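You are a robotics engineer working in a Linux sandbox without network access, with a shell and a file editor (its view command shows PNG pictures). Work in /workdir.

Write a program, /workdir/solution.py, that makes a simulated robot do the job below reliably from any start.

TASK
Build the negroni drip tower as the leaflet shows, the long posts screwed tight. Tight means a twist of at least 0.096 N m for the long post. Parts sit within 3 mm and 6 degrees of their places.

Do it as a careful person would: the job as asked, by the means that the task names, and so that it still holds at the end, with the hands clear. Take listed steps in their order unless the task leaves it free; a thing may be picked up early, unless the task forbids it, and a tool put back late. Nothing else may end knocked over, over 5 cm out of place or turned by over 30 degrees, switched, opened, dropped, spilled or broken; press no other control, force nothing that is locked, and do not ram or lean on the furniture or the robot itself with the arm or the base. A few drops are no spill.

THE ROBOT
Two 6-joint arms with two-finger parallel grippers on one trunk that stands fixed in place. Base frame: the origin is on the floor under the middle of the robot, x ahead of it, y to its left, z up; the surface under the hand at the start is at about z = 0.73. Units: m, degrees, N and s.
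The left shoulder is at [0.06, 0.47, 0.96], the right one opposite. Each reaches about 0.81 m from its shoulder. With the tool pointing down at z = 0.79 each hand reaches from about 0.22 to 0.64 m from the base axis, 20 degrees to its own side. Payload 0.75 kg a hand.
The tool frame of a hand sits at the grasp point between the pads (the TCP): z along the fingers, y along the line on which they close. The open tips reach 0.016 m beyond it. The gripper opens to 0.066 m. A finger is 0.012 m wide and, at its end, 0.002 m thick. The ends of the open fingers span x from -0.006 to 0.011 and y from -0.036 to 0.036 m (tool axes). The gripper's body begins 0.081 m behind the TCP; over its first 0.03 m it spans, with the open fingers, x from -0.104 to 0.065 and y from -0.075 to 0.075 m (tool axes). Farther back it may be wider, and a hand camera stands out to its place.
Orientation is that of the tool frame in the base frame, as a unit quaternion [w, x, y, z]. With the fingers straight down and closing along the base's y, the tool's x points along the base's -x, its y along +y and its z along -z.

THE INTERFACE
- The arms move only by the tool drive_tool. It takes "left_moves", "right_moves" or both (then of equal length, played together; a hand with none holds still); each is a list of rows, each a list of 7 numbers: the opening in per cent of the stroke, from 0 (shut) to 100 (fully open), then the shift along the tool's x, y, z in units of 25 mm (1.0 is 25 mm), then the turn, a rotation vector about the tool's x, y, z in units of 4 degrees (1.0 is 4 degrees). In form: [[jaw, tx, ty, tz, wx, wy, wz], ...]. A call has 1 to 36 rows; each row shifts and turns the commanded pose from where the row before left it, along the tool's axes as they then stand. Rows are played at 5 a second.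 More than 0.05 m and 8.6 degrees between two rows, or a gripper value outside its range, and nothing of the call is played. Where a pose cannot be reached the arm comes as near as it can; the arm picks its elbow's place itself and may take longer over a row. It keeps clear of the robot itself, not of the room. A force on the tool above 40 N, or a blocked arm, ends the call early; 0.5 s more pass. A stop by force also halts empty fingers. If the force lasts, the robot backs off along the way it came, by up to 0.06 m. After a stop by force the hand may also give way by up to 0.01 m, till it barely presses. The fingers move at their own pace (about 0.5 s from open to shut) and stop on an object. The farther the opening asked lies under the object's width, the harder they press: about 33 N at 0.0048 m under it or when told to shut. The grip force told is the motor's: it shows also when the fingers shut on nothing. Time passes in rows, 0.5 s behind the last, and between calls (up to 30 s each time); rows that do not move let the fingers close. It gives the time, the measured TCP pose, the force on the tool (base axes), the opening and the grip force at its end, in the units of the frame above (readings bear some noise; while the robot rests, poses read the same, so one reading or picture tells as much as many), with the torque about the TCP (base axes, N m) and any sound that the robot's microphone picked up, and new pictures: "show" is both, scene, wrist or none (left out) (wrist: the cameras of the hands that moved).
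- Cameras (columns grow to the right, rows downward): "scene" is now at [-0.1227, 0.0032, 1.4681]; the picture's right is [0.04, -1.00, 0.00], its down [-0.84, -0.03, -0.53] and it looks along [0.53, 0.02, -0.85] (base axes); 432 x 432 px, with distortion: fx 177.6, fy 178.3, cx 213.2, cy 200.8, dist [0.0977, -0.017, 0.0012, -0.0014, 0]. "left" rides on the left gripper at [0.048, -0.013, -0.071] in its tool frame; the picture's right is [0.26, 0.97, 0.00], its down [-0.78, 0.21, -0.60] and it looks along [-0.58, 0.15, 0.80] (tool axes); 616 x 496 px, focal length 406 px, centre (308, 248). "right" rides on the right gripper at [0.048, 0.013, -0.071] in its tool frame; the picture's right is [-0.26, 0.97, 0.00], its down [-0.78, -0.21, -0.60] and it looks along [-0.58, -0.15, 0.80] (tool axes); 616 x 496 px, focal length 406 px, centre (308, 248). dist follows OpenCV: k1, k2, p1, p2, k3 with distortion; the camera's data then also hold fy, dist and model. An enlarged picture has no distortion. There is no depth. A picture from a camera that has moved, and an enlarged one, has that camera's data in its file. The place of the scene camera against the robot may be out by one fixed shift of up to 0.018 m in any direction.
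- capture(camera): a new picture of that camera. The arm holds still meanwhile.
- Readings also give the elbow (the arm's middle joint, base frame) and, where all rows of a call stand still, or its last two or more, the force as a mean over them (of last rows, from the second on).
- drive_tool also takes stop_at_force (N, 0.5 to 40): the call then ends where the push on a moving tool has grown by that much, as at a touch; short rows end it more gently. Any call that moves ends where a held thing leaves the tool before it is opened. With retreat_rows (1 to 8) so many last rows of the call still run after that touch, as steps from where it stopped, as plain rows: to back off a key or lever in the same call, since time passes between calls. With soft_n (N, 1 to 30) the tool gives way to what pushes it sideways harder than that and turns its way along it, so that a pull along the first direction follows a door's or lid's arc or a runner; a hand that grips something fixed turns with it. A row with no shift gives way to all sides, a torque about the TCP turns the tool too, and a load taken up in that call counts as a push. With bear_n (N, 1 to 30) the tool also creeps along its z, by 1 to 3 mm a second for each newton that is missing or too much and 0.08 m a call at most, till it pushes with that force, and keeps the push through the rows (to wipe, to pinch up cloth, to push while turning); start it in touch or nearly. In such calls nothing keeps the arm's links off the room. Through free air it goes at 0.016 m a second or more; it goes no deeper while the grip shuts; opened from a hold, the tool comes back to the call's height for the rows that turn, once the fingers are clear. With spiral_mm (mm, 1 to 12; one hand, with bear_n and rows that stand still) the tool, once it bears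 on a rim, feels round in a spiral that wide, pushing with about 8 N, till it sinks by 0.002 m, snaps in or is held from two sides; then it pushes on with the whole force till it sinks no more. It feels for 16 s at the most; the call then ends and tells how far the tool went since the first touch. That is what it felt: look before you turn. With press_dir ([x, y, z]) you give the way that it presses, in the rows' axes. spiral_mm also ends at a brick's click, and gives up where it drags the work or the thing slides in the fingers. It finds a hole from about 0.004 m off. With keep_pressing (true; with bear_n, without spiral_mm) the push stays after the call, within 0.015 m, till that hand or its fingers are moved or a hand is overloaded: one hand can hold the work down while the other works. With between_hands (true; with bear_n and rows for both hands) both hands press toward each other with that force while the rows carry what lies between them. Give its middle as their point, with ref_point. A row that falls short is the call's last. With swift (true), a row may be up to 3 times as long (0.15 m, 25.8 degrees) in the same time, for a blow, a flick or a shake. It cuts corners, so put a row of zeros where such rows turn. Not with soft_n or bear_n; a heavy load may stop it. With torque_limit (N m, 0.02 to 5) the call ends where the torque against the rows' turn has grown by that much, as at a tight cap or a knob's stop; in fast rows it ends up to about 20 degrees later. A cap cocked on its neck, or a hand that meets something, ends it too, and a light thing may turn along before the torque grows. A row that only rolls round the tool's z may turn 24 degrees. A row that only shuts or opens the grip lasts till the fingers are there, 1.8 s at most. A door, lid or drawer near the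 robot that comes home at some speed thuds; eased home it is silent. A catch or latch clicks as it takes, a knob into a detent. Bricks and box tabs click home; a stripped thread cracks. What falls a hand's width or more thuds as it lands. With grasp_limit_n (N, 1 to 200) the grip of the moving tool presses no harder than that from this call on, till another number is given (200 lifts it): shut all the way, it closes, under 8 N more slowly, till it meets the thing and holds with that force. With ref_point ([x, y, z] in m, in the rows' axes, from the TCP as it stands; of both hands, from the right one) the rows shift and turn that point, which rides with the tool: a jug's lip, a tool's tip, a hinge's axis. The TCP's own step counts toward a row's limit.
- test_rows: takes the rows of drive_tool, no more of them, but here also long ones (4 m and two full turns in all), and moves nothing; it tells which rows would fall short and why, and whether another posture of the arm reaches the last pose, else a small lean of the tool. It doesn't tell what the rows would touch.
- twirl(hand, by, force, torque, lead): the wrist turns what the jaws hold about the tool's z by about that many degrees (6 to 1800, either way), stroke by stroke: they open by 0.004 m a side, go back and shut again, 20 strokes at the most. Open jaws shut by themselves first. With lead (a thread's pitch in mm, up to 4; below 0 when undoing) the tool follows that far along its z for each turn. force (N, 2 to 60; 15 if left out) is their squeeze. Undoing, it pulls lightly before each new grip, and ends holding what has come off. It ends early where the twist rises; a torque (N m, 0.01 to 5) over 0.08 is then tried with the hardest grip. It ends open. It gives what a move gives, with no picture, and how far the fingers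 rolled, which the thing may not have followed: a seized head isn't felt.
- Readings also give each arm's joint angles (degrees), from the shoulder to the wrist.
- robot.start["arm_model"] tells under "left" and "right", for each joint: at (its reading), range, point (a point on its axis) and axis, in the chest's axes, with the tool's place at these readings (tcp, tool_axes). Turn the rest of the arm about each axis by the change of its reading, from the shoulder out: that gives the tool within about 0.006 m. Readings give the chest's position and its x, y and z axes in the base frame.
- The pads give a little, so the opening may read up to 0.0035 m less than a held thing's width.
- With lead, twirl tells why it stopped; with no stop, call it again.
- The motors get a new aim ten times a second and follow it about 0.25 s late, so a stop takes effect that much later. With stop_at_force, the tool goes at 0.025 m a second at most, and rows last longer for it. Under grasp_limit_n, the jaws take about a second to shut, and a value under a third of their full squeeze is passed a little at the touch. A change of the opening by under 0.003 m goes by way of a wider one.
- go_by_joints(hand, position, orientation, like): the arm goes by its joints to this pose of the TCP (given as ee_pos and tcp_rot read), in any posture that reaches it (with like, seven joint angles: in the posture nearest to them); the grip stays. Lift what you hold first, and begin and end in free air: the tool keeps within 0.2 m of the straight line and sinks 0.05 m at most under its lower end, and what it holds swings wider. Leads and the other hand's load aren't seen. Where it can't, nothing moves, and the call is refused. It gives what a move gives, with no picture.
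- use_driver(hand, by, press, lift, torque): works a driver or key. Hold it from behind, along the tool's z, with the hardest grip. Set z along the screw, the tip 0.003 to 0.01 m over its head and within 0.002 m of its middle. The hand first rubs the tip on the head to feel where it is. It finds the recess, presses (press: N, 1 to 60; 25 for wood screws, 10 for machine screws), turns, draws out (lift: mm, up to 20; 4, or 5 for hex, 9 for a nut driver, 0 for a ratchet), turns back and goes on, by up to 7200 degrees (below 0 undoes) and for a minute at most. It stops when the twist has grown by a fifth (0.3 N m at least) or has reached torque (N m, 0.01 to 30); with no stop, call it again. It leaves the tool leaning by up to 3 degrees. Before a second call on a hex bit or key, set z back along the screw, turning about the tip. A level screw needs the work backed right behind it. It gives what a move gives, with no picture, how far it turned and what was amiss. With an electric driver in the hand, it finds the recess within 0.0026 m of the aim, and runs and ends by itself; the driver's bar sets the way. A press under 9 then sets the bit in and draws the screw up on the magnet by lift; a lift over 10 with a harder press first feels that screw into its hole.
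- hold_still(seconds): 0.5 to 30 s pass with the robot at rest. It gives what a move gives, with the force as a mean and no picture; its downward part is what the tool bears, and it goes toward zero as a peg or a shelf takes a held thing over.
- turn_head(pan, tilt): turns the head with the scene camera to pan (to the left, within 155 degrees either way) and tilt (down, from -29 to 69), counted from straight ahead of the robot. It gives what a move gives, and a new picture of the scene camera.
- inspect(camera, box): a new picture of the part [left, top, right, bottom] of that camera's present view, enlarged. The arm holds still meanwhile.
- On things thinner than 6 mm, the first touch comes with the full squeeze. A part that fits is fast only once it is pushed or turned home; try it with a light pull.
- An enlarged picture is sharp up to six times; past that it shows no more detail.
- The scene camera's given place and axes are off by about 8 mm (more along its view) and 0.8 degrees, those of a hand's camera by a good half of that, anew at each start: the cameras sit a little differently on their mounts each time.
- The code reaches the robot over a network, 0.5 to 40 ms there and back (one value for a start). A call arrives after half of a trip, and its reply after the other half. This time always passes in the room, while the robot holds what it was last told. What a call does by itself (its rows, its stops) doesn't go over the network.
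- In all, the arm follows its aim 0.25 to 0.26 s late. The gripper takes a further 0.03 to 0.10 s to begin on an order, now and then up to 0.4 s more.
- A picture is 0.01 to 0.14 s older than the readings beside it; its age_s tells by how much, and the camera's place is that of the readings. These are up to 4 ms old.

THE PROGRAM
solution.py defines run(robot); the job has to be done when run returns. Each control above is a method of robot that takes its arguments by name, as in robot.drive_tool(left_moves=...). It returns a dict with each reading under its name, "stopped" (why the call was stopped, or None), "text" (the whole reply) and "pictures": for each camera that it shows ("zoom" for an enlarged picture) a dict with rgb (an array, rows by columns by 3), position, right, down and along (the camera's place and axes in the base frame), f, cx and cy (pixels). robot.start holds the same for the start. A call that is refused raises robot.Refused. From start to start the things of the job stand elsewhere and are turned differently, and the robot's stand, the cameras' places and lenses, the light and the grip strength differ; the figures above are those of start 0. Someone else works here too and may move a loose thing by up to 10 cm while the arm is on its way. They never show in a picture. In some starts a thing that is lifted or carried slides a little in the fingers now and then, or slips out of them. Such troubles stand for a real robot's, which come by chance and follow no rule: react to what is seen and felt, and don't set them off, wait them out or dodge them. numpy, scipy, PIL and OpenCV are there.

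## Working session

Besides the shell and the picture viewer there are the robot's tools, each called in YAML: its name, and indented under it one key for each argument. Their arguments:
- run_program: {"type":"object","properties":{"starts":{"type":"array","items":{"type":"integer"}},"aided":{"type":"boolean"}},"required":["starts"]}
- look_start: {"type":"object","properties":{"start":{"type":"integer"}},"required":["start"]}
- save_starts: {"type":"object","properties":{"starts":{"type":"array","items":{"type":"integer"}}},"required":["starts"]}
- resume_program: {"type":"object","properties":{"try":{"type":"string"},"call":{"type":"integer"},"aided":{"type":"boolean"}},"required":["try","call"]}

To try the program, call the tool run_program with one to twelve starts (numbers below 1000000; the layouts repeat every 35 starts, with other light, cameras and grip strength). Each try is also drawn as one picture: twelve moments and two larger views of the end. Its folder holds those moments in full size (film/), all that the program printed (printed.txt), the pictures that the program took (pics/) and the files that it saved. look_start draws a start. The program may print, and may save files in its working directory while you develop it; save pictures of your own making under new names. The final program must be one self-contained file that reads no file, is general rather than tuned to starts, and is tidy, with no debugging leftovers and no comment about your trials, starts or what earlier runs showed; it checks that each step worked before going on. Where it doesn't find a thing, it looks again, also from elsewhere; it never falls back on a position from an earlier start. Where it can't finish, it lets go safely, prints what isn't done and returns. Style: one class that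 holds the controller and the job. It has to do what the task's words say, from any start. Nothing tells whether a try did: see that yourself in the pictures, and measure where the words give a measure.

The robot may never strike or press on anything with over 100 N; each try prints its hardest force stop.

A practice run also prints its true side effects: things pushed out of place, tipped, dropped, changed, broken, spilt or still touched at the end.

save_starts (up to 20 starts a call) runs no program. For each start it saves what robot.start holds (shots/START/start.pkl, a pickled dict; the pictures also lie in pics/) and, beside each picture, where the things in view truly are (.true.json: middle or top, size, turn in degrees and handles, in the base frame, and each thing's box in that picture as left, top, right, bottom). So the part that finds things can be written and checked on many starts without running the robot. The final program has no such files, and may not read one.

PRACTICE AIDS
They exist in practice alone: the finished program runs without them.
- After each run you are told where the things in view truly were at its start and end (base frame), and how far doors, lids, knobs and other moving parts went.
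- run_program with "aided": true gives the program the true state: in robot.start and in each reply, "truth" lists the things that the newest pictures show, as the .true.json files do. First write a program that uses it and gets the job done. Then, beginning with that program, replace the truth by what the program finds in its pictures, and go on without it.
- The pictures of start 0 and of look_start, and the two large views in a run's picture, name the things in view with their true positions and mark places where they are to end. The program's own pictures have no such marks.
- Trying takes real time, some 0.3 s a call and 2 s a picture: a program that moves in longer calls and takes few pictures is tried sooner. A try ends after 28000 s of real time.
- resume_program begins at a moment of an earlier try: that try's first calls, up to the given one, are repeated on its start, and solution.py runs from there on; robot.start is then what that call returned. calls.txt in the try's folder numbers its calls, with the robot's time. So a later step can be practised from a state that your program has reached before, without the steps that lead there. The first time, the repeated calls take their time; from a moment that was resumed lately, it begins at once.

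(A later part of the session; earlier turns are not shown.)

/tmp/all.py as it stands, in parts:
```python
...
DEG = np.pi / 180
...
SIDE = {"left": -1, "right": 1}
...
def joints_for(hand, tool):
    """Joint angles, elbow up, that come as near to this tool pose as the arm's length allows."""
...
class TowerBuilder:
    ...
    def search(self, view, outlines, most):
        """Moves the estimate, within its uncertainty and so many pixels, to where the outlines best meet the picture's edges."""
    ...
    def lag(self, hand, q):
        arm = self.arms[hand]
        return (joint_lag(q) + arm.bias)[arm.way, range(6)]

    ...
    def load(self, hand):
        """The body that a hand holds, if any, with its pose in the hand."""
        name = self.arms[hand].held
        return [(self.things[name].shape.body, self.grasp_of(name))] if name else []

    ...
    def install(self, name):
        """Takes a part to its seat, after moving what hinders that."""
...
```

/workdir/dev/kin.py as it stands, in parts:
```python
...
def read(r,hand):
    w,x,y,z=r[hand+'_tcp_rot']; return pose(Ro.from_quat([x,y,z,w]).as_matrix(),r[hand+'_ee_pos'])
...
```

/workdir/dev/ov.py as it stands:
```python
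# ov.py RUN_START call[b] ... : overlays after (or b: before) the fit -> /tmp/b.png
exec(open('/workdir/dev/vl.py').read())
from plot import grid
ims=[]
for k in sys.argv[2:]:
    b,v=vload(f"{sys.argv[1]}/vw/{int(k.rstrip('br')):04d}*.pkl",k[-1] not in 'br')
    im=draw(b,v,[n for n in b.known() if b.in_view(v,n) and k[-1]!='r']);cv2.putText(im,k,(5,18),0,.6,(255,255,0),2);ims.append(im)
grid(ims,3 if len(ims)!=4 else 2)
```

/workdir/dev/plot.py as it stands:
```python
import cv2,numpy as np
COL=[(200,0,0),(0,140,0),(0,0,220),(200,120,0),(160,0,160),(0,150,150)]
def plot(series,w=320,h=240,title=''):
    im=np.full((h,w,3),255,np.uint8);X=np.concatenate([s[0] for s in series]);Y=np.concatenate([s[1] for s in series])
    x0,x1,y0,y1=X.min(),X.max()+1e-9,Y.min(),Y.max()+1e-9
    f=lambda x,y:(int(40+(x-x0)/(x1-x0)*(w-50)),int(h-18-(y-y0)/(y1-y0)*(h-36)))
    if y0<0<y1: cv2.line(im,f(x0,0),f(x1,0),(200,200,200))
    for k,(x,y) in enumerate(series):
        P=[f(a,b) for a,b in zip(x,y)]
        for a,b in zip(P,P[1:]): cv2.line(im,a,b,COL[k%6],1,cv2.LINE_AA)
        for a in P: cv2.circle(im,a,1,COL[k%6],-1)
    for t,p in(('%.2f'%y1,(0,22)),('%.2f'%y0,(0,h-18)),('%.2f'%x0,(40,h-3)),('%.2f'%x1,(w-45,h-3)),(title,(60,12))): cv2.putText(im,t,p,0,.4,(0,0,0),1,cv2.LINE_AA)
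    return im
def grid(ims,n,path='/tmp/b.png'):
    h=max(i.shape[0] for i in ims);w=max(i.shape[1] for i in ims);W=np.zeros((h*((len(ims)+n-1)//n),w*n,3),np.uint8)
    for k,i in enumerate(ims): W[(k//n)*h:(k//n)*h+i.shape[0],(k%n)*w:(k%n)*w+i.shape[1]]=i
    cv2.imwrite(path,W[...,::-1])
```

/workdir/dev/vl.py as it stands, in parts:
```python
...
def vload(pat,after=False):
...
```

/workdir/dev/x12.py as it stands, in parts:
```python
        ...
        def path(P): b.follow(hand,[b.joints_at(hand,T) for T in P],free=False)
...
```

```bash
cd /workdir; awk '/^install\[.pale/{f=1} f' runs/042_start72/log.txt | cut -c1-210 | head -120
```

```text
install['pale shelf'] call 515 t=1129.8 cpu=98
  go 516 l 32 q [ 33  35  87  11  56 -73] err [0.81 0.49 1.64] 0.51 F [0.8 0.4 2.6] gap 65.6
  see 517 left paleshelf:0.85/0.8
  see 517 left base:0.77/0.3 rack:0.35/0.0 shelfrest:0.32/0.0 longblock:0.90/0.0 longpost1:0.38/0.3 flask:0.31/0.3 funnel:0.28/0.3 finial2:0.50/0.0 reservoir:0.55/0.1 lid:0.57/0.0
  go 518 l 3 q [ 34  38  87  11  53 -73] err [-0.79 -1.57  0.77] 0.35 F [ 1.2 -1.3  3.2] gap 65.6
  go 519 l 5 q [ 34  42  86  11  49 -73] err [-1.09  0.84 -1.17] 0.47 F [-5.7  4.6  2.9] gap 65.6
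  go 520 l 1 q [ 34  42  86  11  49 -73] err [ 1.09  0.04 -0.65] 0.24 F [ 3.7 -3.5 -4.9] gap 65.6
  go 521 l 1 q [ 34  42  86  11  49 -73] err [0.99 0.04 0.65] 0.29 F [ 9.1 -6.  -5. ] gap 65.6
  go 522 l 1 q [ 34  42  86  11  49 -73] err [ 0.59 -0.76  0.55] 0.21 F [ 5.4 -3.8 -4.7] gap 65.6
  go 524 l 6 q [ 35  38  86  11  53 -72] err [-0.41 -1.01 -1.97] 0.34 F [ 1.1  0.3 -5.7] gap 53.0
  held left tilt 10 gap 53.0 cost 1
  see 525 left paleshelf:0.92/0.8
  see 525 left paleshelf:0.92/0.9
  go 526 l 15 q [ 47  51  62   6  61 -43] err [-0.51  0.45 -2.6 ] 0.21 F [-8.3  8.2  0.9] gap 53.0
  go 528 l 36 q [ 62  39  40   3  93 -25] err [-0.22  0.04 -1.28] 0.34 F [-4.8 11.5 -4. ] gap 53.0
  see 529 left paleshelf:0.90/0.0
  see 529 left paleshelf:0.91/0.0
  go 530 l 2 q [ 62  39  43   3  91 -25] err [ 0.18 -1.22 -0.79] 0.07 F [  9.6 -17.5   5.1] gap 53.0
  see 531 left paleshelf:0.89/0.0
  see 531 left paleshelf:0.92/0.1
  go 532 l 2 q [ 62  38  44   3  90 -25] err [-0.11 -1.   -0.1 ] 0.25 F [  7.7 -14.7   2.7] gap 53.0
  go 533 l 1 q [ 62  38  45   3  89 -25] err [ 1.19 -0.59  2.1 ] 0.05 F [  7.6 -13.8   2.5] gap 53.0
  go 534 l 1 q [ 62  38  45   3  89 -25] err [ 1.89 -1.18  1.7 ] 0.38 F [ 5.  -9.7  0. ] gap 53.0
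  go 535 l 1 q [ 62  38  45   3  89 -25] err [ 1.89 -1.18  2.5 ] 0.38 F [ 5.6 -8.7  0.8] gap 53.0
  go 536 l 1 q [ 62  38  45   3  89 -25] err [ 1.79 -1.17  3.2 ] 0.38 F [  6.2 -11.3   0.9] gap 53.0
  go 537 l 16 q [ 62  38  48   3  87 -25] err [ 1.69 -2.02  5.1 ] 0.96 F [ 3.  -6.6 -1.4] gap 53.0
  see 538 left paleshelf:0.89/0.0
  see 538 left paleshelf:0.90/0.1
  go 539 l 16 q [ 62  39  46   3  87 -25] err [ 1.18 -2.17  2.98] 0.78 F [  8.4 -15.7   3.2] gap 53.0
  see 540 left paleshelf:0.89/0.0
  see 540 left paleshelf:0.89/0.1
  go 541 l 16 q [ 62  40  45   3  88 -25] err [ 1.91 -1.33  4.07] 0.70 F [-4.6 11.2  1.1] gap 53.0
  see 542 left paleshelf:0.28/0.0
  see 542 left paleshelf:0.86/0.3
  slid 542 pale shelf [-3.5 0.0 14.8 y-0 t173.0]
  lower 542 pale shelf 19.2
  go 543 l 2 q [ 62  41  38   3  93 -24] err [ 0.5  -0.5   2.34] 0.34 F [-7.4 15.  -5.9] gap 53.0
  see 544 left paleshelf:0.88/0.0
  see 544 left paleshelf:0.86/0.0
  go 545 l 3 q [ 62  43  35   2  98 -24] err [ 1.09 -2.12  2.48] 0.20 F [-7.4 13.7 -5.9] gap 53.0
  see 546 left paleshelf:0.91/0.0
  see 546 left paleshelf:0.91/0.1
  see 546 left shortpost1:1.00/0.1
  go 547 l 2 q [ 62  43  37   2  96 -24] err [ 1.99 -2.79  2.69] 0.51 F [  9.5 -18.5   4.3] gap 53.0
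  go 548 l 1 q [ 62  42  38   2  95 -24] err [ 2.39 -3.48  2.09] 0.73 F [ 10.3 -18.8   4.1] gap 53.0
  go 549 l 1 q [ 62  42  38   2  95 -24] err [ 2.39 -3.38  3.29] 0.73 F [  9.6 -18.4   4.1] gap 53.0
  go 550 l 1 q [ 62  42  38   2  95 -24] err [ 1.29 -2.47  2.79] 0.59 F [  9.5 -18.2   3.3] gap 53.0
  go 551 l 1 q [ 62  42  38   2  95 -24] err [ 0.99 -2.37  2.79] 0.72 F [ 4.8 -8.8  0.6] gap 53.0
  go 552 l 16 q [ 62  42  41   2  93 -24] err [ 0.47 -2.62  3.79] 0.84 F [ 10.  -16.5   3.6] gap 53.0
  see 553 left paleshelf:0.90/0.0
  see 553 left paleshelf:0.91/0.1
  go 554 l 16 q [ 62  43  39   2  93 -24] err [ 0.73 -1.98  5.27] 0.75 F [  9.5 -17.3   4.5] gap 53.0
  see 555 left paleshelf:0.36/0.0
  see 555 left paleshelf:0.85/0.2
  slid 555 pale shelf [-3.8 0.1 14.7 y-0 t175.0]
  lower 555 pale shelf 20.3
  go 556 l 2 q [ 62  44  32   2  98 -24] err [ 0.73 -1.69  3.98] 0.56 F [-7.8 14.3 -7. ] gap 53.0
  see 557 left paleshelf:0.87/0.0
  see 557 left paleshelf:0.86/0.1
  go 558 l 2 q [ 63  48  26   1 103 -24] err [ 0.07 -2.55  4.1 ] 0.43 F [-5.8 12.6 -3.8] gap 53.0
  see 559 left paleshelf:0.87/0.0
  see 559 left paleshelf:0.87/0.1
  see 559 left shortpost1:1.00/0.1
  go 560 l 3 q [ 63  47  29   1 101 -24] err [ 0.88 -2.84  2.8 ] 0.63 F [  9.7 -18.7   3.9] gap 53.0
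  go 561 l 1 q [ 63  46  30   1 101 -24] err [ 0.97 -2.54  3.6 ] 0.63 F [  7.4 -14.9   3. ] gap 53.0
  go 562 l 1 q [ 63  46  31   1 100 -24] err [ 0.87 -2.63  2.7 ] 0.63 F [ 2.5 -5.6 -2.9] gap 53.0
  go 563 l 1 q [ 63  46  31   1 100 -24] err [ 0.97 -2.63  3.6 ] 0.74 F [ 2.7 -4.1 -3.9] gap 53.0
  go 564 l 1 q [ 63  46  31   1 100 -24] err [ 1.77 -2.23  5.  ] 0.81 F [-1.   1.5 -4.7] gap 53.0
  go 565 l 16 q [ 63  45  35   1  97 -24] err [ 0.44 -2.08  9.3 ] 0.87 F [ 3.2 -5.2 -0.3] gap 53.0
  see 566 left paleshelf:0.87/0.0
  see 566 left paleshelf:0.86/0.0
  go 567 l 16 q [ 63  46  33   1  98 -24] err [ 0.68 -1.66 10.89] 0.97 F [ 0.4  0.8 -0.4] gap 53.0
  see 568 left paleshelf:0.88/0.0
  see 568 left paleshelf:0.87/0.1
  lower 568 pale shelf 26.1
  go 569 l 2 q [ 63  49  23   1 104 -24] err [ 1.64 -4.05  7.15] 1.32 F [-1.3  1.8  0. ] gap 53.0
  see 570 left paleshelf:0.87/0.0
  see 570 left paleshelf:0.87/0.0
  go 571 l 3 q [ 62  46  29   1 102 -24] err [ 0.57 -2.82  3.31] 0.63 F [  9.2 -18.1   4.3] gap 53.0
  see 572 left paleshelf:0.87/0.0
  see 572 left paleshelf:0.87/0.0
  see 572 left shortpost1:0.97/0.4
  go 573 l 2 q [ 62  46  31   1 100 -24] err [ 0.97 -2.34  3.7 ] 0.73 F [  9.7 -18.8   3.6] gap 53.0
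  go 574 l 1 q [ 62  45  32   1 100 -24] err [ 1.17 -2.13  3.3 ] 0.62 F [  9.7 -18.6   3.7] gap 53.0
  go 575 l 1 q [ 62  45  32   1 100 -24] err [ 1.06 -1.83  3.8 ] 0.62 F [  9.1 -19.3   4.2] gap 53.0
  go 576 l 1 q [ 62  45  33   1  99 -24] err [ 0.96 -1.93  4.5 ] 0.65 F [ 4.8 -9.9  0.2] gap 53.0
  go 577 l 1 q [ 62  45  33   1  99 -24] err [ 1.06 -1.93  5.3 ] 0.69 F [ 5.3 -8.6  0.9] gap 53.0
  go 578 l 16 q [ 62  44  36   1  97 -24] err [ 1.34 -1.68  4.7 ] 1.01 F [  9.2 -17.9   3.4] gap 53.0
  see 579 left paleshelf:0.86/0.0
  see 579 left paleshelf:0.85/0.0
  go 580 l 16 q [ 62  45  34   1  97 -24] err [ 1.58 -2.06  7.99] 1.11 F [  7.8 -13.5   3.4] gap 53.0
  see 581 left paleshelf:0.61/0.0
  see 581 left paleshelf:0.87/0.1
  slid 581 pale shelf [-3.5 0.0 14.7 y-0 t174.0]
  lower 581 pale shelf 23.1
  go 582 l 2 q [ 62  48  25   1 103 -24] err [ 1.65 -2.27  3.82] 0.70 F [-5.8 12.1 -2.9] gap 53.0
  see 583 left paleshelf:0.85/0.0
  see 583 left paleshelf:0.86/0.1
  go 584 l 3 q [ 63  45  32   1 100 -24] err [ 0.   -1.92  4.24] 0.75 F [ 4.1 -7.2 -0.4] gap 53.0
  see 585 left paleshelf:0.89/0.0
  see 585 left paleshelf:0.90/0.3
  see 585 left shortpost1:1.00/0.1
  go 586 l 3 q [ 63  44  34   1  98 -24] err [ 0.32 -2.02  3.74] 0.58 F [  9.  -19.8   4. ] gap 53.0
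  go 587 l 1 q [ 63  44  35   1  97 -24] err [ 0.42 -2.21  5.04] 0.69 F [  8.3 -15.5   3.2] gap 53.0
  go 588 l 1 q [ 63  44  35   1  97 -24] err [ 0.21 -1.81  3.64] 0.58 F [  9.  -18.6   4. ] gap 53.0
  go 589 l 1 q [ 63  44  36   1  97 -24] err [ 1.11 -1.61  2.84] 0.59 F [ 10.2 -18.4   3.9] gap 53.0
  go 590 l 1 q [ 63  43  36   1  97 -24] err [ 1.11 -1.6   3.54] 0.59 F [  6.6 -12.1   1.8] gap 53.0
  go 591 l 16 q [ 63  43  39   1  94 -24] err [ 1.89 -0.16  4.84] 0.85 F [  9.8 -18.1   4. ] gap 53.0
  see 592 left paleshelf:0.86/0.0
  see 592 left paleshelf:0.87/0.1
  go 593 l 16 q [ 62  43  38   1  95 -24] err [ 2.26 -1.01  5.84] 0.99 F [ 0.2 -1.6 -3.3] gap 53.0
  see 594 left paleshelf:0.89/0.0
  see 594 left paleshelf:0.90/0.1
  lower 594 pale shelf 21.1
  go 595 l 2 q [ 62  45  31   1  99 -24] err [ 0.54 -0.78  3.3 ] 0.73 F [-7.5 14.1 -5.4] gap 53.0
  see 596 left paleshelf:0.84/0.0
  see 596 left paleshelf:0.86/0.0
  go 597 l 2 q [ 62  46  30   1 101 -24] err [ 2.04 -1.32  5.24] 0.96 F [-3.1  8.3 -2.6] gap 53.0
  see 598 left paleshelf:0.87/0.0
  see 598 left paleshelf:0.88/0.1
```

```bash
cd /workdir; grep "site\|dragged\|held\|lower\|^left off\|^right off" runs/042_start72/log.txt | cut -c1-160 | head -60; OMP_NUM_THREADS=1 python3 dev/ov.py 042_start72 529 531 538 546 559 568
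```

```text
left off [-0.32  0.39 -0.08  0.58 -2.13  2.76] stand [0.02 0.07] [-17.73  -0.44   4.59] mount [-0.    0.21  0.05] [5.64 1.5  6.58]
right off [ 1.29 -0.03 -0.21 -3.74  0.15  2.22] stand [-0.28  0.32] [-7.8  -0.54  2.44] mount [0.35 0.36 0.29] [ 1.52 -2.85  6.19]
  site [451.2 -106.6 729.8 y99 t0.2] [302.0 -32.0 729.8 y99 t0.2]
  held right tilt 10 gap 45.1 cost 0
  lower 100 basket -0.4
  dragged base [304 -29 743] err[-10  -2   0] t0/0 dyaw0.8 site [302.0 -32.0 729.8 y99 t0.2]
  held left tilt 20 gap 19.6 cost 1
  lower 137 long post 1 0.0
  held left tilt 0 gap 19.6 cost 0
  lower 214 long post 2 0.6
  held right tilt 30 gap 23.0 cost 2
  lower 283 flask 0.5
  held right tilt 0 gap 29.2 cost 0
  lower 307 funnel 0.3
  held left tilt 10 gap 52.9 cost 1
  lower 332 dark shelf 0.4
  held right tilt 0 gap 46.6 cost 0
  lower 357 chamber 0.9
  held right tilt 0 gap 45.7 cost 1
  lower 383 basket -0.3
  held right tilt 0 gap 53.0 cost 0
  lower 400 reservoir -0.1
  held right tilt 0 gap 45.6 cost 2
  lower 422 spreader -0.0
  held left tilt 20 gap 19.7 cost 1
  lower 448 short post 1 15.5
  lower 461 short post 1 17.4
  lower 473 short post 1 17.5
  lower 486 short post 1 1.1
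  held left tilt 20 gap 19.7 cost 1
  lower 512 short post 2 1.2
  held left tilt 10 gap 53.0 cost 1
  lower 542 pale shelf 19.2
  lower 555 pale shelf 20.3
  lower 568 pale shelf 26.1
  lower 581 pale shelf 23.1
  lower 594 pale shelf 21.1
  lower 607 pale shelf 23.7
  lower 620 pale shelf 22.3
left off [-0.38  0.28  0.03  0.6  -2.13  2.75] stand [ 0.   -0.03] [-17.67  -1.02   2.87] mount [0.02 0.21 0.08] [5.58 1.8  6.81]
right off [ 1.29  0.   -0.27 -3.72  0.19  2.19] stand [-0.33  0.26] [-7.72 -0.19  1.81] mount [0.34 0.37 0.29] [ 1.44 -2.85  6.12]
```

View /tmp/b.png

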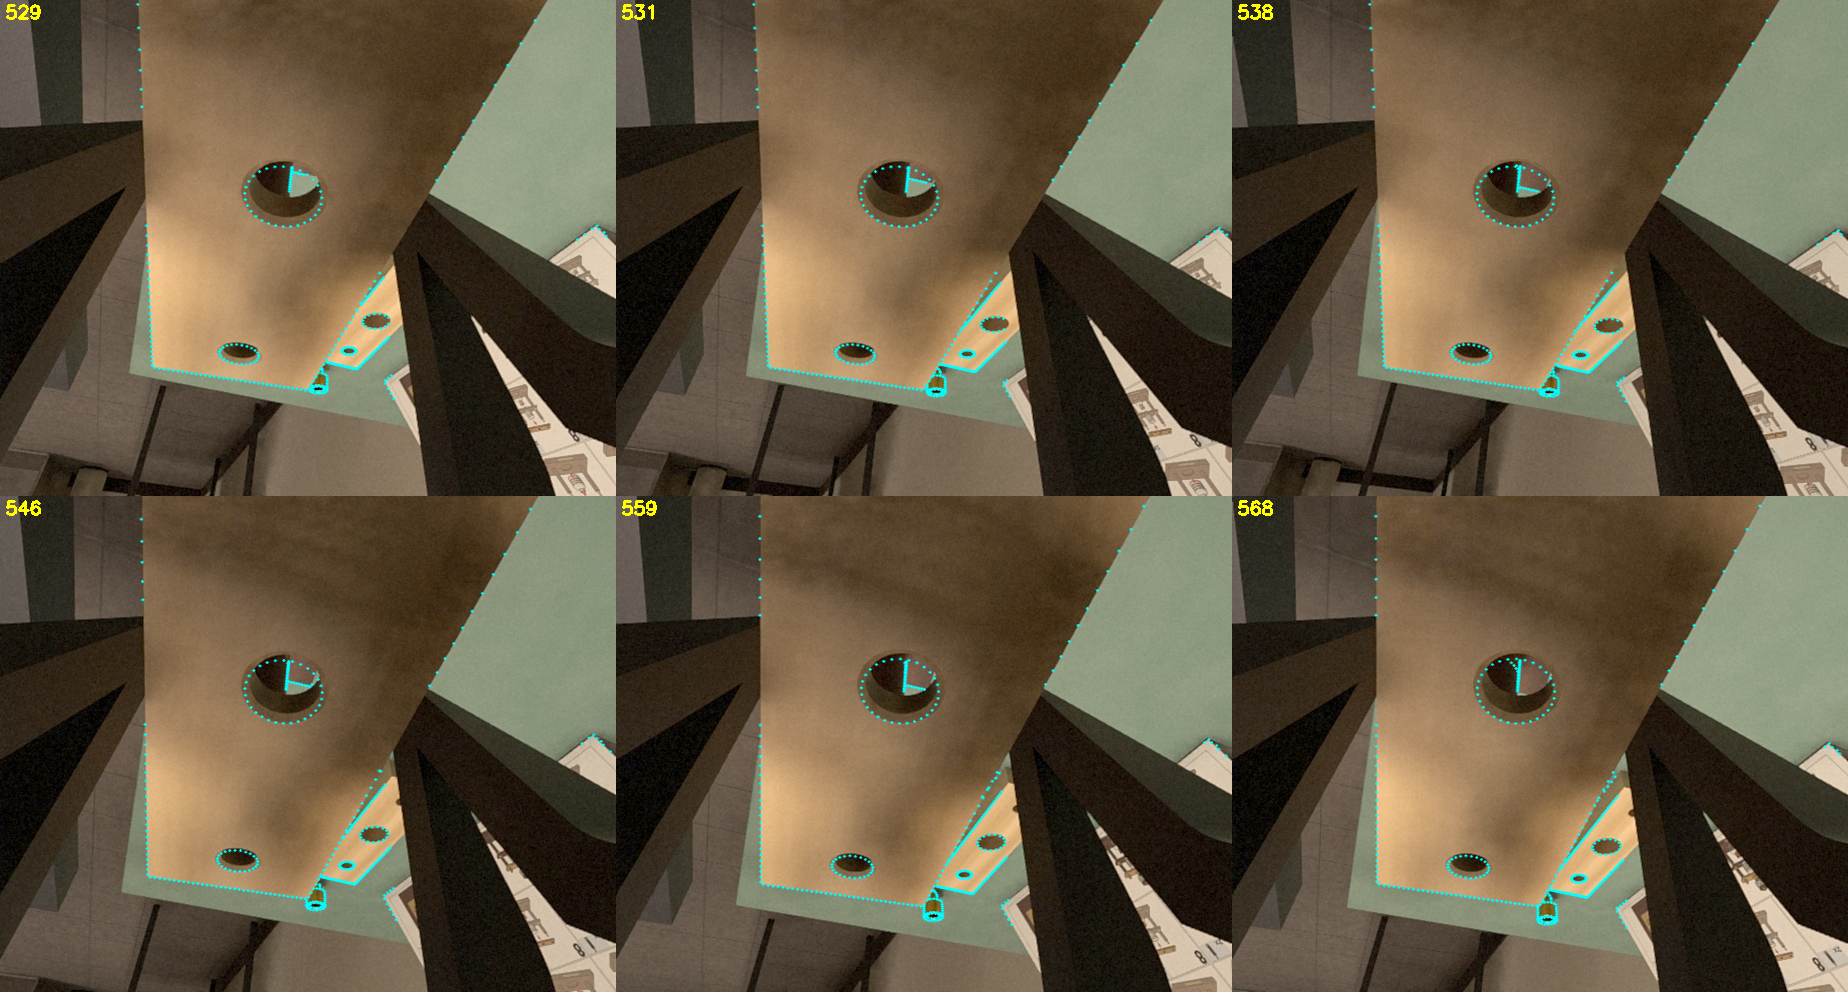

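```bash
cd /workdir; cat > dev/m1.py <<'E'
import glob,re,numpy as np,collections
R=[]
for f in sorted(glob.glob('runs/03[5-9]_*/log.txt')+glob.glob('runs/04*/log.txt')):
    L=open(f).read().split('\n');mode=None;gos=[];att=0;sees=[]
    for l in L:
        if re.match(r'^[a-z_]+\[',l): mode=l.split('[')[0];att=0
        if l.startswith('  held'): gos=[];att=0;sees=[];held=l
        m=re.match(r'  go (\d+) (\w) (\d+) q \[(.*?)\] err \[(.*?)\] (\S+)',l)
        if m: gos.append((int(m[3]),np.array(m[4].split(),float),np.array(m[5].split(),float),float(m[6]),m[2]))
        if l.startswith('  see') and re.search('base|longpost|shortpost|darkshelf',l): sees.append(l)
        m=re.match(r'  lower (\d+) (.*) (\S+)$',l)
        if m:
            k=[i for i,g in enumerate(gos) if g[0]==16]
            if k and mode in('install','relocate'):
                g=gos[k[0]-1];R.append((f[5:-8],int(m[1]),m[2].rstrip(' 12'),att,float(m[3]),g[1][2],np.hypot(*g[2][:2]),np.hypot(*gos[k[0]][2][:2]),len(sees),g[4],g[1]))
            att+=1;gos=[];sees=[]
F=[r for r in R if r[3]==0]
print(len(F))
for lo,hi in((0,50),(50,60),(60,70),(70,85),(85,100),(100,170)):
    S=[r for r in F if lo<=r[5]<hi];print(lo,hi,len(S),'miss %.2f'%np.mean([r[4]>3 for r in S]),'err %.2f/%.2f'%(np.median([r[6] for r in S]),np.percentile([r[6] for r in S],90)),'end %.2f'%np.median([r[7] for r in S]))
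for n in sorted({r[2] for r in F}):
    S=[r for r in F if r[2]==n];print(n,len(S),'miss',sum(r[4]>3 for r in S),'elbow',np.percentile([r[5] for r in S],[10,50]),'blind',sum(r[8]==0 for r in S),'blind miss',sum(r[8]==0 and r[4]>3 for r in S))
for r in F:
    if r[4]>3: print(*r[:3],r[4],'el',r[5],'err %.1f %.1f'%r[6:8],'sees',r[8],r[9],r[10],'attempts',1+max(x[3] for x in R if x[0]==r[0] and x[2]==r[2] and 0<=x[1]-r[1]<100))
E
python3 dev/m1.py | cut -c1-170
```

```text
518
0 50 61 miss 0.15 err 0.41/1.27 end 0.81
50 60 137 miss 0.12 err 0.50/1.54 end 0.79
60 70 122 miss 0.09 err 0.51/1.42 end 0.83
70 85 119 miss 0.08 err 0.52/1.13 end 0.69
85 100 40 miss 0.15 err 0.49/1.29 end 0.68
100 170 39 miss 0.00 err 0.52/1.10 end 0.72
basket 37 miss 5 elbow [44.6 59. ] blind 0 blind miss 0
chamber 38 miss 5 elbow [48.7 57.5] blind 0 blind miss 0
dark shelf 38 miss 0 elbow [57. 66.] blind 0 blind miss 0
finial 67 miss 7 elbow [47.6 65. ] blind 0 blind miss 0
flask 40 miss 3 elbow [50.8 72. ] blind 0 blind miss 0
funnel 37 miss 6 elbow [52.2 65. ] blind 0 blind miss 0
long post 84 miss 12 elbow [56.  80.5] blind 0 blind miss 0
pale shelf 35 miss 2 elbow [46.8 58. ] blind 21 blind miss 2
short post 73 miss 6 elbow [54.2 75. ] blind 0 blind miss 0
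spreader 36 miss 1 elbow [49.5 60.5] blind 0 blind miss 0
valve 33 miss 4 elbow [45. 50.] blind 17 blind miss 1
036_start2 617 pale shelf 19.7 el 45.0 err 0.4 1.7 sees 0 l [ 61.  38.  45.   3.  89. -22.] attempts 2
037_start11 443 chamber 18.0 el 53.0 err 0.2 1.4 sees 4 r [61. 41. 53.  0. 76.  8.] attempts 2
037_start11 554 short post 10.8 el 90.0 err 0.3 0.8 sees 9 l [ 47.  19.  90.  11.  55. -41.] attempts 2
037_start12 218 long post 6.7 el 85.0 err 0.9 4.0 sees 13 l [62. 31. 85.  2. 55.  7.] attempts 2
037_start12 468 funnel 15.8 el 61.0 err 0.3 2.4 sees 2 r [59. 45. 61. -6. 67. 13.] attempts 3
037_start12 790 finial 9.8 el 53.0 err 0.6 1.3 sees 1 l [49. 34. 53.  6. 74. -7.] attempts 3
037_start13 301 funnel 12.2 el 46.0 err 1.2 1.1 sees 2 r [ 58.  53.  46.  16.  64. -48.] attempts 3
037_start13 405 basket 22.2 el 59.0 err 0.3 1.1 sees 3 r [63. 36. 59. -3. 54.  8.] attempts 2
037_start17 210 long post 6.2 el 83.0 err 0.2 3.8 sees 10 l [63. 32. 83. -1. 44.  1.] attempts 2
037_start17 361 long post 16.6 el 86.0 err 2.2 5.2 sees 10 l [  29.   53.   86.   74.  104. -146.] attempts 4
037_start17 721 short post 11.6 el 75.0 err 0.5 0.2 sees 8 l [ 61.  29.  75.   8.  58. -23.] attempts 3
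037_start18 422 chamber 19.5 el 56.0 err 0.0 1.7 sees 4 r [ 77.  47.  56. -50.  71. -91.] attempts 2
039_start14 442 basket 24.4 el 47.0 err 0.7 0.4 sees 3 r [64. 42. 47.  1. 70.  4.] attempts 2
039_start14 576 finial 7.0 el 71.0 err 0.6 0.9 sees 3 r [68. 26. 71.  7. 51. -9.] attempts 2
039_start15 156 long post 6.8 el 55.0 err 1.3 4.4 sees 12 l [62. 47. 55. -1. 80. -3.] attempts 2
039_start15 551 finial 7.8 el 86.0 err 0.2 1.7 sees 3 r [ 61.  15.  86.   1.  52. -10.] attempts 2
039_start19 209 long post 6.8 el 81.0 err 0.4 2.8 sees 7 l [ 53.  36.  81.  11.  34. -16.] attempts 4
039_start36 368 flask 19.5 el 47.0 err 0.6 4.5 sees 2 r [  48.   64.   47.   55.   91. -116.] attempts 7
039_start37 298 flask 3.9 el 93.0 err 0.2 0.7 sees 2 r [ 69.  32.  93. -33.  47.  84.] attempts 2
039_start37 454 spreader 4.7 el 68.0 err 0.1 2.4 sees 3 r [59. 30. 68.  4. 77.  5.] attempts 2
039_start37 638 valve 19.6 el 62.0 err 1.4 3.6 sees 1 r [62. 27. 62. -5. 85. 53.] attempts 3
039_start44 567 valve 14.8 el 54.0 err 2.0 2.0 sees 0 r [ 64.  32.  54. -14.  75.  44.] attempts 2
040_start20 565 finial 7.2 el 73.0 err 0.5 0.3 sees 2 l [ 62.  25.  73.  13.  56. -30.] attempts 2
040_start21 463 short post 10.8 el 52.0 err 0.6 1.1 sees 9 l [ 75.  44.  52. -26.  75.  73.] attempts 2
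040_start22 152 long post 6.0 el 80.0 err 0.4 3.2 sees 12 l [52. 34. 80. -2. 46. 13.] attempts 7
040_start22 446 chamber 17.6 el 48.0 err 1.0 0.7 sees 4 r [60. 43. 48.  4. 78. 10.] attempts 2
040_start23 379 flask 3.1 el 52.0 err 1.7 0.5 sees 2 r [65. 51. 52.  0. 78. 25.] attempts 2
040_start24 425 basket 22.8 el 60.0 err 0.6 1.3 sees 4 r [62. 34. 60. -4. 67. 11.] attempts 3
040_start25 595 finial 7.3 el 60.0 err 0.6 0.5 sees 4 r [69. 30. 60. -8. 72. 21.] attempts 2
040_start27 365 chamber 16.9 el 61.0 err 0.9 1.8 sees 4 r [61. 38. 61. -2. 59.  5.] attempts 2
040_start27 577 finial 6.8 el 88.0 err 1.1 1.3 sees 4 l [48. 15. 88.  2. 44. -3.] attempts 2
041_start57 300 funnel 16.3 el 56.0 err 0.3 2.8 sees 2 r [ 57.  48.  56.  15.  58. -33.] attempts 2
041_start58 208 long post 6.7 el 69.0 err 0.9 3.1 sees 11 l [65. 39. 69. -5. 63.  3.] attempts 2
041_start58 518 chamber 18.4 el 53.0 err 1.2 0.3 sees 4 r [64. 41. 53.  0. 79.  9.] attempts 2
041_start59 379 funnel 12.1 el 63.0 err 1.8 0.8 sees 2 r [62. 44. 63. -2. 63. 12.] attempts 2
041_start60 269 long post 6.8 el 65.0 err 2.3 2.3 sees 9 l [51. 42. 65. -1. 66.  2.] attempts 2
041_start61 354 funnel 11.0 el 58.0 err 0.3 1.0 sees 2 r [62. 46. 58. -2. 66. 28.] attempts 2
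042_start71 628 valve 16.4 el 50.0 err 2.2 0.6 sees 2 r [ 68.  35.  50. -10.  76.  19.] attempts 2
042_start72 448 short post 15.5 el 43.0 err 0.4 0.8 sees 9 l [65. 46. 43.  1. 73. -7.] attempts 4
042_start72 542 pale shelf 19.2 el 45.0 err 2.1 2.6 sees 0 l [ 62.  38.  45.   3.  89. -25.] attempts 7
042_start73 150 long post 7.4 el 78.0 err 0.2 4.9 sees 12 l [ 62.  35.  78.  -3.  57. -13.] attempts 2
042_start73 332 funnel 14.0 el 54.0 err 1.0 0.1 sees 2 r [ 51.  50.  54.  27.  65. -65.] attempts 3
042_start73 596 finial 7.5 el 59.0 err 1.6 0.4 sees 2 l [ 47.  30.  59.  -2.  80. -12.] attempts 2
042_start73 706 valve 15.3 el 47.0 err 0.2 1.8 sees 2 r [ 52.  38.  47.  22.  73. -43.] attempts 5
042_start75 177 long post 8.5 el 81.0 err 1.2 5.0 sees 8 l [63. 34. 81. -2. 43. 13.] attempts 7
042_start75 410 long post 18.2 el 78.0 err 3.0 3.9 sees 13 l [  34.   47.   78.   55.   96. -133.] attempts 7
042_start76 189 long post 6.7 el 67.0 err 0.7 3.5 sees 11 l [62. 42. 67. -4. 50.  5.] attempts 2
042_start76 435 basket 21.7 el 51.0 err 0.4 0.5 sees 4 r [58. 38. 51.  4. 82.  2.] attempts 2
042_start76 499 short post 16.0 el 68.0 err 1.2 2.6 sees 9 l [ 57.  34.  68.  17.  51. -40.] attempts 2
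042_start77 416 basket 29.2 el 59.0 err 0.4 1.8 sees 2 r [62. 35. 59. -2. 68.  7.] attempts 4
042_start79 531 short post 17.8 el 49.0 err 14.3 15.1 sees 11 l [58. 42. 49.  6. 75. -7.] attempts 2
```

```bash
cd /workdir; cat > /tmp/t.py <<'E'
exec(open('/workdir/dev/vl.py').read())
for k in (525,529,531,538,540,544,546,553,557,559,566,572,585):
    b,v=vload(f'042_start72/vw/{k:04d}.pkl');a=b.arms['left'];qc=joints_for('left',a.command)
    print(k,'q',np.round(a.q/DEG,1),'q-cmd',(a.q-qc)/DEG,'way',a.way,'\n     lag',b.lag('left',a.q)/DEG,'bias',a.bias[0]/DEG,a.bias[1]/DEG,'F',a.force)
E
OMP_NUM_THREADS=1 python3 /tmp/t.py; sed -n '529,537p' runs/042_start72/calls.txt | cut -c1-200
```

```text
525 q [ 34.5  38.3  85.9  10.9  53.3 -72.4] q-cmd [-0.04  2.54 -0.01  0.3   0.25 -0.3 ] way [1 0 0 0 1 1] 
     lag [-0.08  2.23  0.19  0.04  0.27 -0.15] bias [-0.02  0.3  -0.76 -0.2  -0.07  0.01] [ 0.05  0.33 -0.35  0.15  0.51 -0.05] F [ 0.2 -0.6 -5.3]
529 q [ 61.9  39.6  39.7   2.9  93.4 -24.4] q-cmd [ 0.02  1.04 -0.07 -0.18  0.5   0.11] way [1 1 0 0 0 1] 
     lag [-0.05  0.93  0.15  0.    0.4  -0.08] bias [-0.02  0.3  -0.8  -0.24  0.1   0.01] [ 0.08  0.64 -0.35  0.15  0.47  0.02] F [-6.2 11.5 -4.5]
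531 q [ 61.9  39.1  42.5   3.   91.  -24.8] q-cmd [ 0.01  2.75 -0.64 -0.09  0.47  0.08] way [1 0 1 1 0 0] 
     lag [-0.02  2.68 -0.59 -0.05  0.46  0.07] bias [-0.02  0.51 -0.8  -0.24  0.16 -0.01] [ 0.11  0.64 -0.62  0.15  0.47  0.02] F [  8.8 -16.6   4. ]
538 q [ 61.8  37.9  47.3   3.   86.3 -24.9] q-cmd [ 0.    2.79 -1.36 -0.05  0.88 -0.12] way [0 0 1 0 0 1] 
     lag [ 0.04  2.97 -0.77  0.    1.1  -0.29] bias [-0.08  0.8  -0.8  -0.24  0.8  -0.08] [-0.    0.64 -0.8   0.25  0.47 -0.19] F [ 4.1 -5.7 -1.7]
540 q [ 61.7  39.   45.7   3.1  87.  -25.2] q-cmd [ 0.01  3.05 -1.42  0.08  0.96 -0.44] way [0 0 1 0 0 1] 
     lag [ 0.04  2.98 -0.77  0.    1.1  -0.29] bias [-0.08  0.8  -0.8  -0.24  0.8  -0.08] [-0.    0.64 -0.8   0.25  0.47 -0.19] F [  8.6 -15.5   2.3]
544 q [ 61.6  41.7  36.6   3.   93.7 -24. ] q-cmd [ 0.04  1.55 -1.45 -0.02  1.27  0.09] way [0 1 0 0 1 1] 
     lag [ 0.04  0.93  0.15  0.    0.23 -0.29] bias [-0.08  0.8  -0.8  -0.24  0.8  -0.08] [-0.    0.64 -0.8   0.25  0.47 -0.19] F [-7.2 14.3 -5.7]
546 q [ 62.3  44.2  32.1   1.7  98.9 -23.9] q-cmd [-0.14  2.07 -2.45  0.05  1.51  0.24] way [1 1 0 0 1 0] 
     lag [-0.14  1.1   0.15  0.02  0.56  0.07] bias [-0.08  0.8  -0.8  -0.22  0.8  -0.01] [-0.01  0.8  -0.8   0.25  0.8  -0.19] F [-7.1 14.  -4.4]
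553 q [ 62.4  41.7  40.4   1.7  92.4 -24.3] q-cmd [-0.13  3.03 -1.52  0.13  0.97 -0.06] way [1 0 1 0 0 1] 
     lag [-0.16  3.   -0.77 -0.02  1.1  -0.14] bias [-0.08  0.8  -0.8  -0.26  0.8  -0.01] [-0.03  0.8  -0.8   0.23  0.8  -0.04] F [  8.5 -16.1   2.8]
557 q [ 62.4  45.1  29.7   1.7  99.3 -23.9] q-cmd [-0.16  1.76 -1.85  0.04  1.41 -0.16] way [1 1 0 0 1 1] 
     lag [-0.16  1.1   0.15 -0.02  0.56 -0.14] bias [-0.08  0.8  -0.8  -0.26  0.8  -0.01] [-0.03  0.8  -0.8   0.23  0.8  -0.04] F [-7.1 13.6 -5.8]
559 q [ 62.8  49.3  22.    0.9 105.5 -23.8] q-cmd [-0.06  2.86 -4.06  0.02  2.6  -0.17] way [1 1 0 0 1 1] 
     lag [-0.11  1.1   0.15  0.03  0.56 -0.16] bias [-0.08  0.8  -0.8  -0.21  0.8  -0.01] [ 0.02  0.8  -0.8   0.23  0.8  -0.06] F [-4.9 11.8 -4.7]
566 q [ 62.7  45.4  32.3   0.9  98.5 -23.8] q-cmd [-0.05  3.4  -3.27  0.03  2.33  0.08] way [1 0 1 1 0 1] 
     lag [-0.11  3.03 -0.77  0.03  1.1  -0.01] bias [-0.06  0.8  -0.8  -0.19  0.8   0.07] [ 0.02  0.8  -0.8   0.23  0.8   0.09] F [ 2.1 -4.4  0. ]
572 q [ 62.6  47.2  26.2   0.9 103.1 -24. ] q-cmd [ 0.16  3.98 -3.25 -0.01  1.98  0.17] way [0 0 1 1 0 0] 
     lag [ 0.11  3.02 -0.77  0.02  1.1   0.12] bias [-0.01  0.8  -0.8  -0.19  0.8   0.04] [ 0.02  0.8  -0.8   0.22  0.8   0.09] F [  8.6 -17.8   3.2]
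585 q [ 62.8  44.5  31.1   1.3  99.8 -23.9] q-cmd [ 0.03  3.02 -1.64  0.08  1.17  0.04] way [1 0 1 1 0 1] 
     lag [-0.04  3.01 -0.77  0.02  1.1  -0.01] bias [-0.03  0.8  -0.8  -0.15  0.8  -0.07] [ 0.09  0.8  -0.8   0.22  0.8   0.09] F [ 2.9 -4.8 -1.8]
529 1161.6 s drive_tool
530 1162.9 s drive_tool
531 1163.7 s drive_tool
532 1165.0 s drive_tool
533 1165.9 s drive_tool
534 1166.9 s drive_tool
535 1167.8 s drive_tool
536 1168.7 s drive_tool
537 1172.6 s drive_tool
```

```bash
cd /workdir; cat > /tmp/t.py <<'E'
exec(open('/workdir/dev/vl.py').read())
for f in sorted(glob.glob('runs/042_start72/st/*.pkl'))[:32]:
    d=pickle.load(open(f,'rb'));a=d['arms']['left'];print(os.path.basename(f)[:16].ljust(16),a.exact,np.round(a.bias[:,[1,2,4]].ravel()/DEG,1),np.round(d['arms']['right'].bias[:,[1,2,4]].ravel()/DEG,1))
for r in sorted(glob.glob('runs/04[12]_*')):
    B=np.array([[pickle.load(open(f,'rb'))['arms'][h].bias[:,[1,2,4]].ravel()/DEG for h in SIDE] for f in sorted(glob.glob(r+'/st/*install.pkl'))])
    if len(B): print(r[5:],np.round(np.median(B,0),1).ravel(),'sat %.2f'%np.mean(np.abs(B)>.79))
E
OMP_NUM_THREADS=1 python3 /tmp/t.py; grep -n "go_by" runs/042_start72/calls.txt | head -20 | tr '\n' ' '
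```

```text
0000_withdraw.pk False [0. 0. 0. 0. 0. 0.] [0. 0. 0. 0. 0. 0.]
0008_survey.pkl  True [ 0.  0. -0.  0. -0.  0.] [ 0.   0.   0.   0.  -0.1  0.2]
0079_scan.pkl    True [ 0.2 -0.1  0.2  0.1 -0.2  0.1] [-0.1 -0.  -0.1  0.4  0.1 -0.3]
0079_work.pkl    True [ 0.2 -0.1  0.2  0.1 -0.2  0.1] [-0.1 -0.  -0.1  0.4  0.1 -0.3]
0084_relocate.pk True [ 0.2 -0.1  0.2  0.1 -0.2  0.1] [ 0.2 -0.   0.   0.4  0.1 -0.4]
0103_drag.pkl    True [ 0.2 -0.1  0.2  0.1 -0.2  0.1] [ 0.3 -0.1 -0.3  0.1  0.   0.1]
0117_install.pkl True [ 0.2 -0.1  0.2  0.1 -0.2  0.1] [ 0.4 -0.4 -0.1  0.3 -0.1  0.2]
0140_screw_in.pk True [ 0.2 -0.4 -0.2  0.3  0.2  0. ] [ 0.2 -0.4 -0.1  0.3  0.   0. ]
0190_install.pkl True [ 0.1 -0.4 -0.2  0.3 -0.   0.2] [ 0.6 -0.2 -0.2  0.1 -0.4  0.2]
0217_screw_in.pk True [-0.3 -0.1 -0.3 -0.1  0.5  0.2] [ 0.2 -0.2 -0.2  0.1 -0.1  0.2]
0259_install.pkl True [-0.4  0.2 -0.4 -0.2  0.6 -0. ] [ 0.2 -0.2 -0.2  0.1 -0.1  0.2]
0286_install.pkl True [-0.3  0.2 -0.4 -0.2  0.4  0. ] [-0.2  0.1 -0.2 -0.   0.6  0.2]
0310_install.pkl True [-0.3  0.2 -0.4 -0.2  0.4  0. ] [-0.2  0.3 -0.7 -0.1  0.8  0.2]
0335_install.pkl True [-0.3 -0.4  0.3  0.5 -0.2  0.4] [-0.3  0.3 -0.7 -0.1  0.4  0.2]
0360_install.pkl True [ 0.1 -0.4  0.3  0.5 -0.4  0.3] [-0.6  0.8 -0.8 -0.5  0.8 -0.2]
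0386_install.pkl True [ 0.1 -0.4  0.3  0.5 -0.4  0.3] [-0.7  0.7 -0.7 -0.6  0.8 -0.4]
0386_relocate.pk True [ 0.1 -0.4  0.3  0.5 -0.4  0.3] [-0.7  0.7 -0.7 -0.6  0.8 -0.4]
0425_install.pkl True [ 0.1 -0.4  0.3  0.5 -0.4  0.3] [-0.4  0.8 -0.8 -0.6  0.8 -0.6]
0489_install.pkl True [ 0.3 -0.8  0.6  0.8 -0.8  0.2] [-0.7  0.8 -0.5 -0.6  0.8 -0.6]
0515_install.pkl True [ 0.3 -0.7 -0.   0.5 -0.3  0.5] [-0.7  0.8 -0.5 -0.6  0.8 -0.6]
0621_withdraw.pk True [ 0.8 -0.8  0.8  0.8 -0.8  0.8] [-0.7  0.8 -0.5 -0.6  0.8 -0.6]
0623_put_down.pk True [ 0.8 -0.8  0.8  0.8 -0.8  0.8] [-0.7  0.8 -0.5 -0.6  0.8 -0.6]
0623_withdraw.pk True [ 0.8 -0.8  0.8  0.8 -0.8  0.8] [-0.7  0.8 -0.5 -0.6  0.8 -0.6]
0625_put_down.pk True [ 0.8 -0.8  0.8  0.8 -0.8  0.8] [-0.7  0.8 -0.5 -0.6  0.8 -0.6]
0625_withdraw.pk True [ 0.8 -0.8  0.8  0.8 -0.8  0.8] [-0.7  0.8 -0.5 -0.6  0.8 -0.6]
0627_put_down.pk True [ 0.8 -0.8  0.8  0.8 -0.8  0.8] [-0.7  0.8 -0.5 -0.6  0.8 -0.6]
0627_withdraw.pk True [ 0.8 -0.8  0.8  0.8 -0.8  0.8] [-0.7  0.8 -0.5 -0.6  0.8 -0.6]
0629_put_down.pk True [ 0.8 -0.8  0.8  0.8 -0.8  0.8] [-0.7  0.8 -0.5 -0.6  0.8 -0.6]
0629_withdraw.pk True [ 0.8 -0.8  0.8  0.8 -0.8  0.8] [-0.7  0.8 -0.5 -0.6  0.8 -0.6]
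0631_put_down.pk True [ 0.8 -0.8  0.8  0.8 -0.8  0.8] [-0.7  0.8 -0.5 -0.6  0.8 -0.6]
0631_withdraw.pk True [ 0.8 -0.8  0.8  0.8 -0.8  0.8] [-0.7  0.8 -0.5 -0.6  0.8 -0.6]
0633_put_down.pk True [ 0.8 -0.8  0.8  0.8 -0.8  0.8] [-0.7  0.8 -0.5 -0.6  0.8 -0.6]
041_start55 [ 0.  -0.4 -0.1  0.1  0.   0.2 -0.2  0.2 -0.3 -0.2  0.4 -0. ] sat 0.01
041_start56 [-0.  -0.  -0.2  0.3 -0.1  0.1  0.2 -0.6  0.4  0.4 -0.2  0.2] sat 0.01
041_start57 [-0.1 -0.  -0.1  0.1  0.   0.1 -0.1 -0.1 -0.2  0.2  0.2 -0.1] sat 0.00
041_start58 [-0.1  0.1 -0.3 -0.1  0.   0.   0.3 -0.5  0.1  0.3 -0.4  0.4] sat 0.04
041_start59 [ 0.  -0.4 -0.   0.3 -0.1  0.1  0.  -0.3  0.2 -0.   0.1  0.3] sat 0.00
041_start60 [ 0.1 -0.2 -0.2  0.2  0.1  0.1 -0.   0.8 -0.7 -0.4  0.4 -0. ] sat 0.07
041_start61 [-0.1 -0.3 -0.1  0.3  0.2  0.1 -0.   0.  -0.4  0.2  0.2 -0.3] sat 0.00
041_start62 [ 0.  -0.1 -0.2  0.  -0.1  0.1 -0.1 -0.2 -0.3  0.1  0.   0.2] sat 0.00
042_start70 [-0.1  0.  -0.1  0.1  0.1 -0.  -0.1 -0.2  0.1  0.4 -0.1 -0.2] sat 0.00
042_start71 [ 0.2 -0.3  0.1  0.1 -0.2  0.5 -0.1 -0.2  0.2  0.1 -0.3  0.2] sat 0.03
042_start72 [ 0.1 -0.4  0.2  0.5 -0.2  0.2 -0.3  0.3 -0.5 -0.1  0.8  0.2] sat 0.09
042_start73 [-0.  -0.1 -0.3  0.1  0.2  0.  -0.1 -0.3 -0.1  0.1  0.1  0. ] sat 0.00
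042_start74 [ 0.1 -0.5  0.3  0.2 -0.4  0.5  0.1 -0.3 -0.2  0.2  0.1  0.1] sat 0.01
042_start75 [ 0.2 -0.1 -0.1  0.1  0.   0.1  0.1 -0.5 -0.2  0.4  0.   0.2] sat 0.00
042_start76 [ 0.2 -0.2 -0.4  0.3  0.1 -0.1 -0.1  0.5 -0.3 -0.2  0.3  0.1] sat 0.04
042_start77 [-0.  -0.1 -0.2  0.1  0.3  0.2 -0.2  0.1  0.1 -0.3  0.2  0.1] sat 0.00
042_start78 [ 0.2 -0.1 -0.2  0.3 -0.1  0.1 -0.2  0.1 -0.6  0.2  0.4  0.1] sat 0.00
042_start79 [ 0.2 -0.1 -0.1  0.1 -0.2  0.1  0.3  0.1 -0.2  0.4  0.2  0.2] sat 0.00
2:2 1.8 s go_by_joints 6:6 13.3 s go_by_joints 178:178 492.7 s go_by_joints 247:247 630.1 s go_by_joints 623:623 1300.0 s go_by_joints 625:625 1302.0 s go_by_joints 627:627 1304.0 s go_by_joints 629:629 1306.1 s go_by_joints 631:631 1308.1 s go_by_joints 633:633 1310.1 s go_by_joints 635:635 1312.2 s go_by_joints 
```

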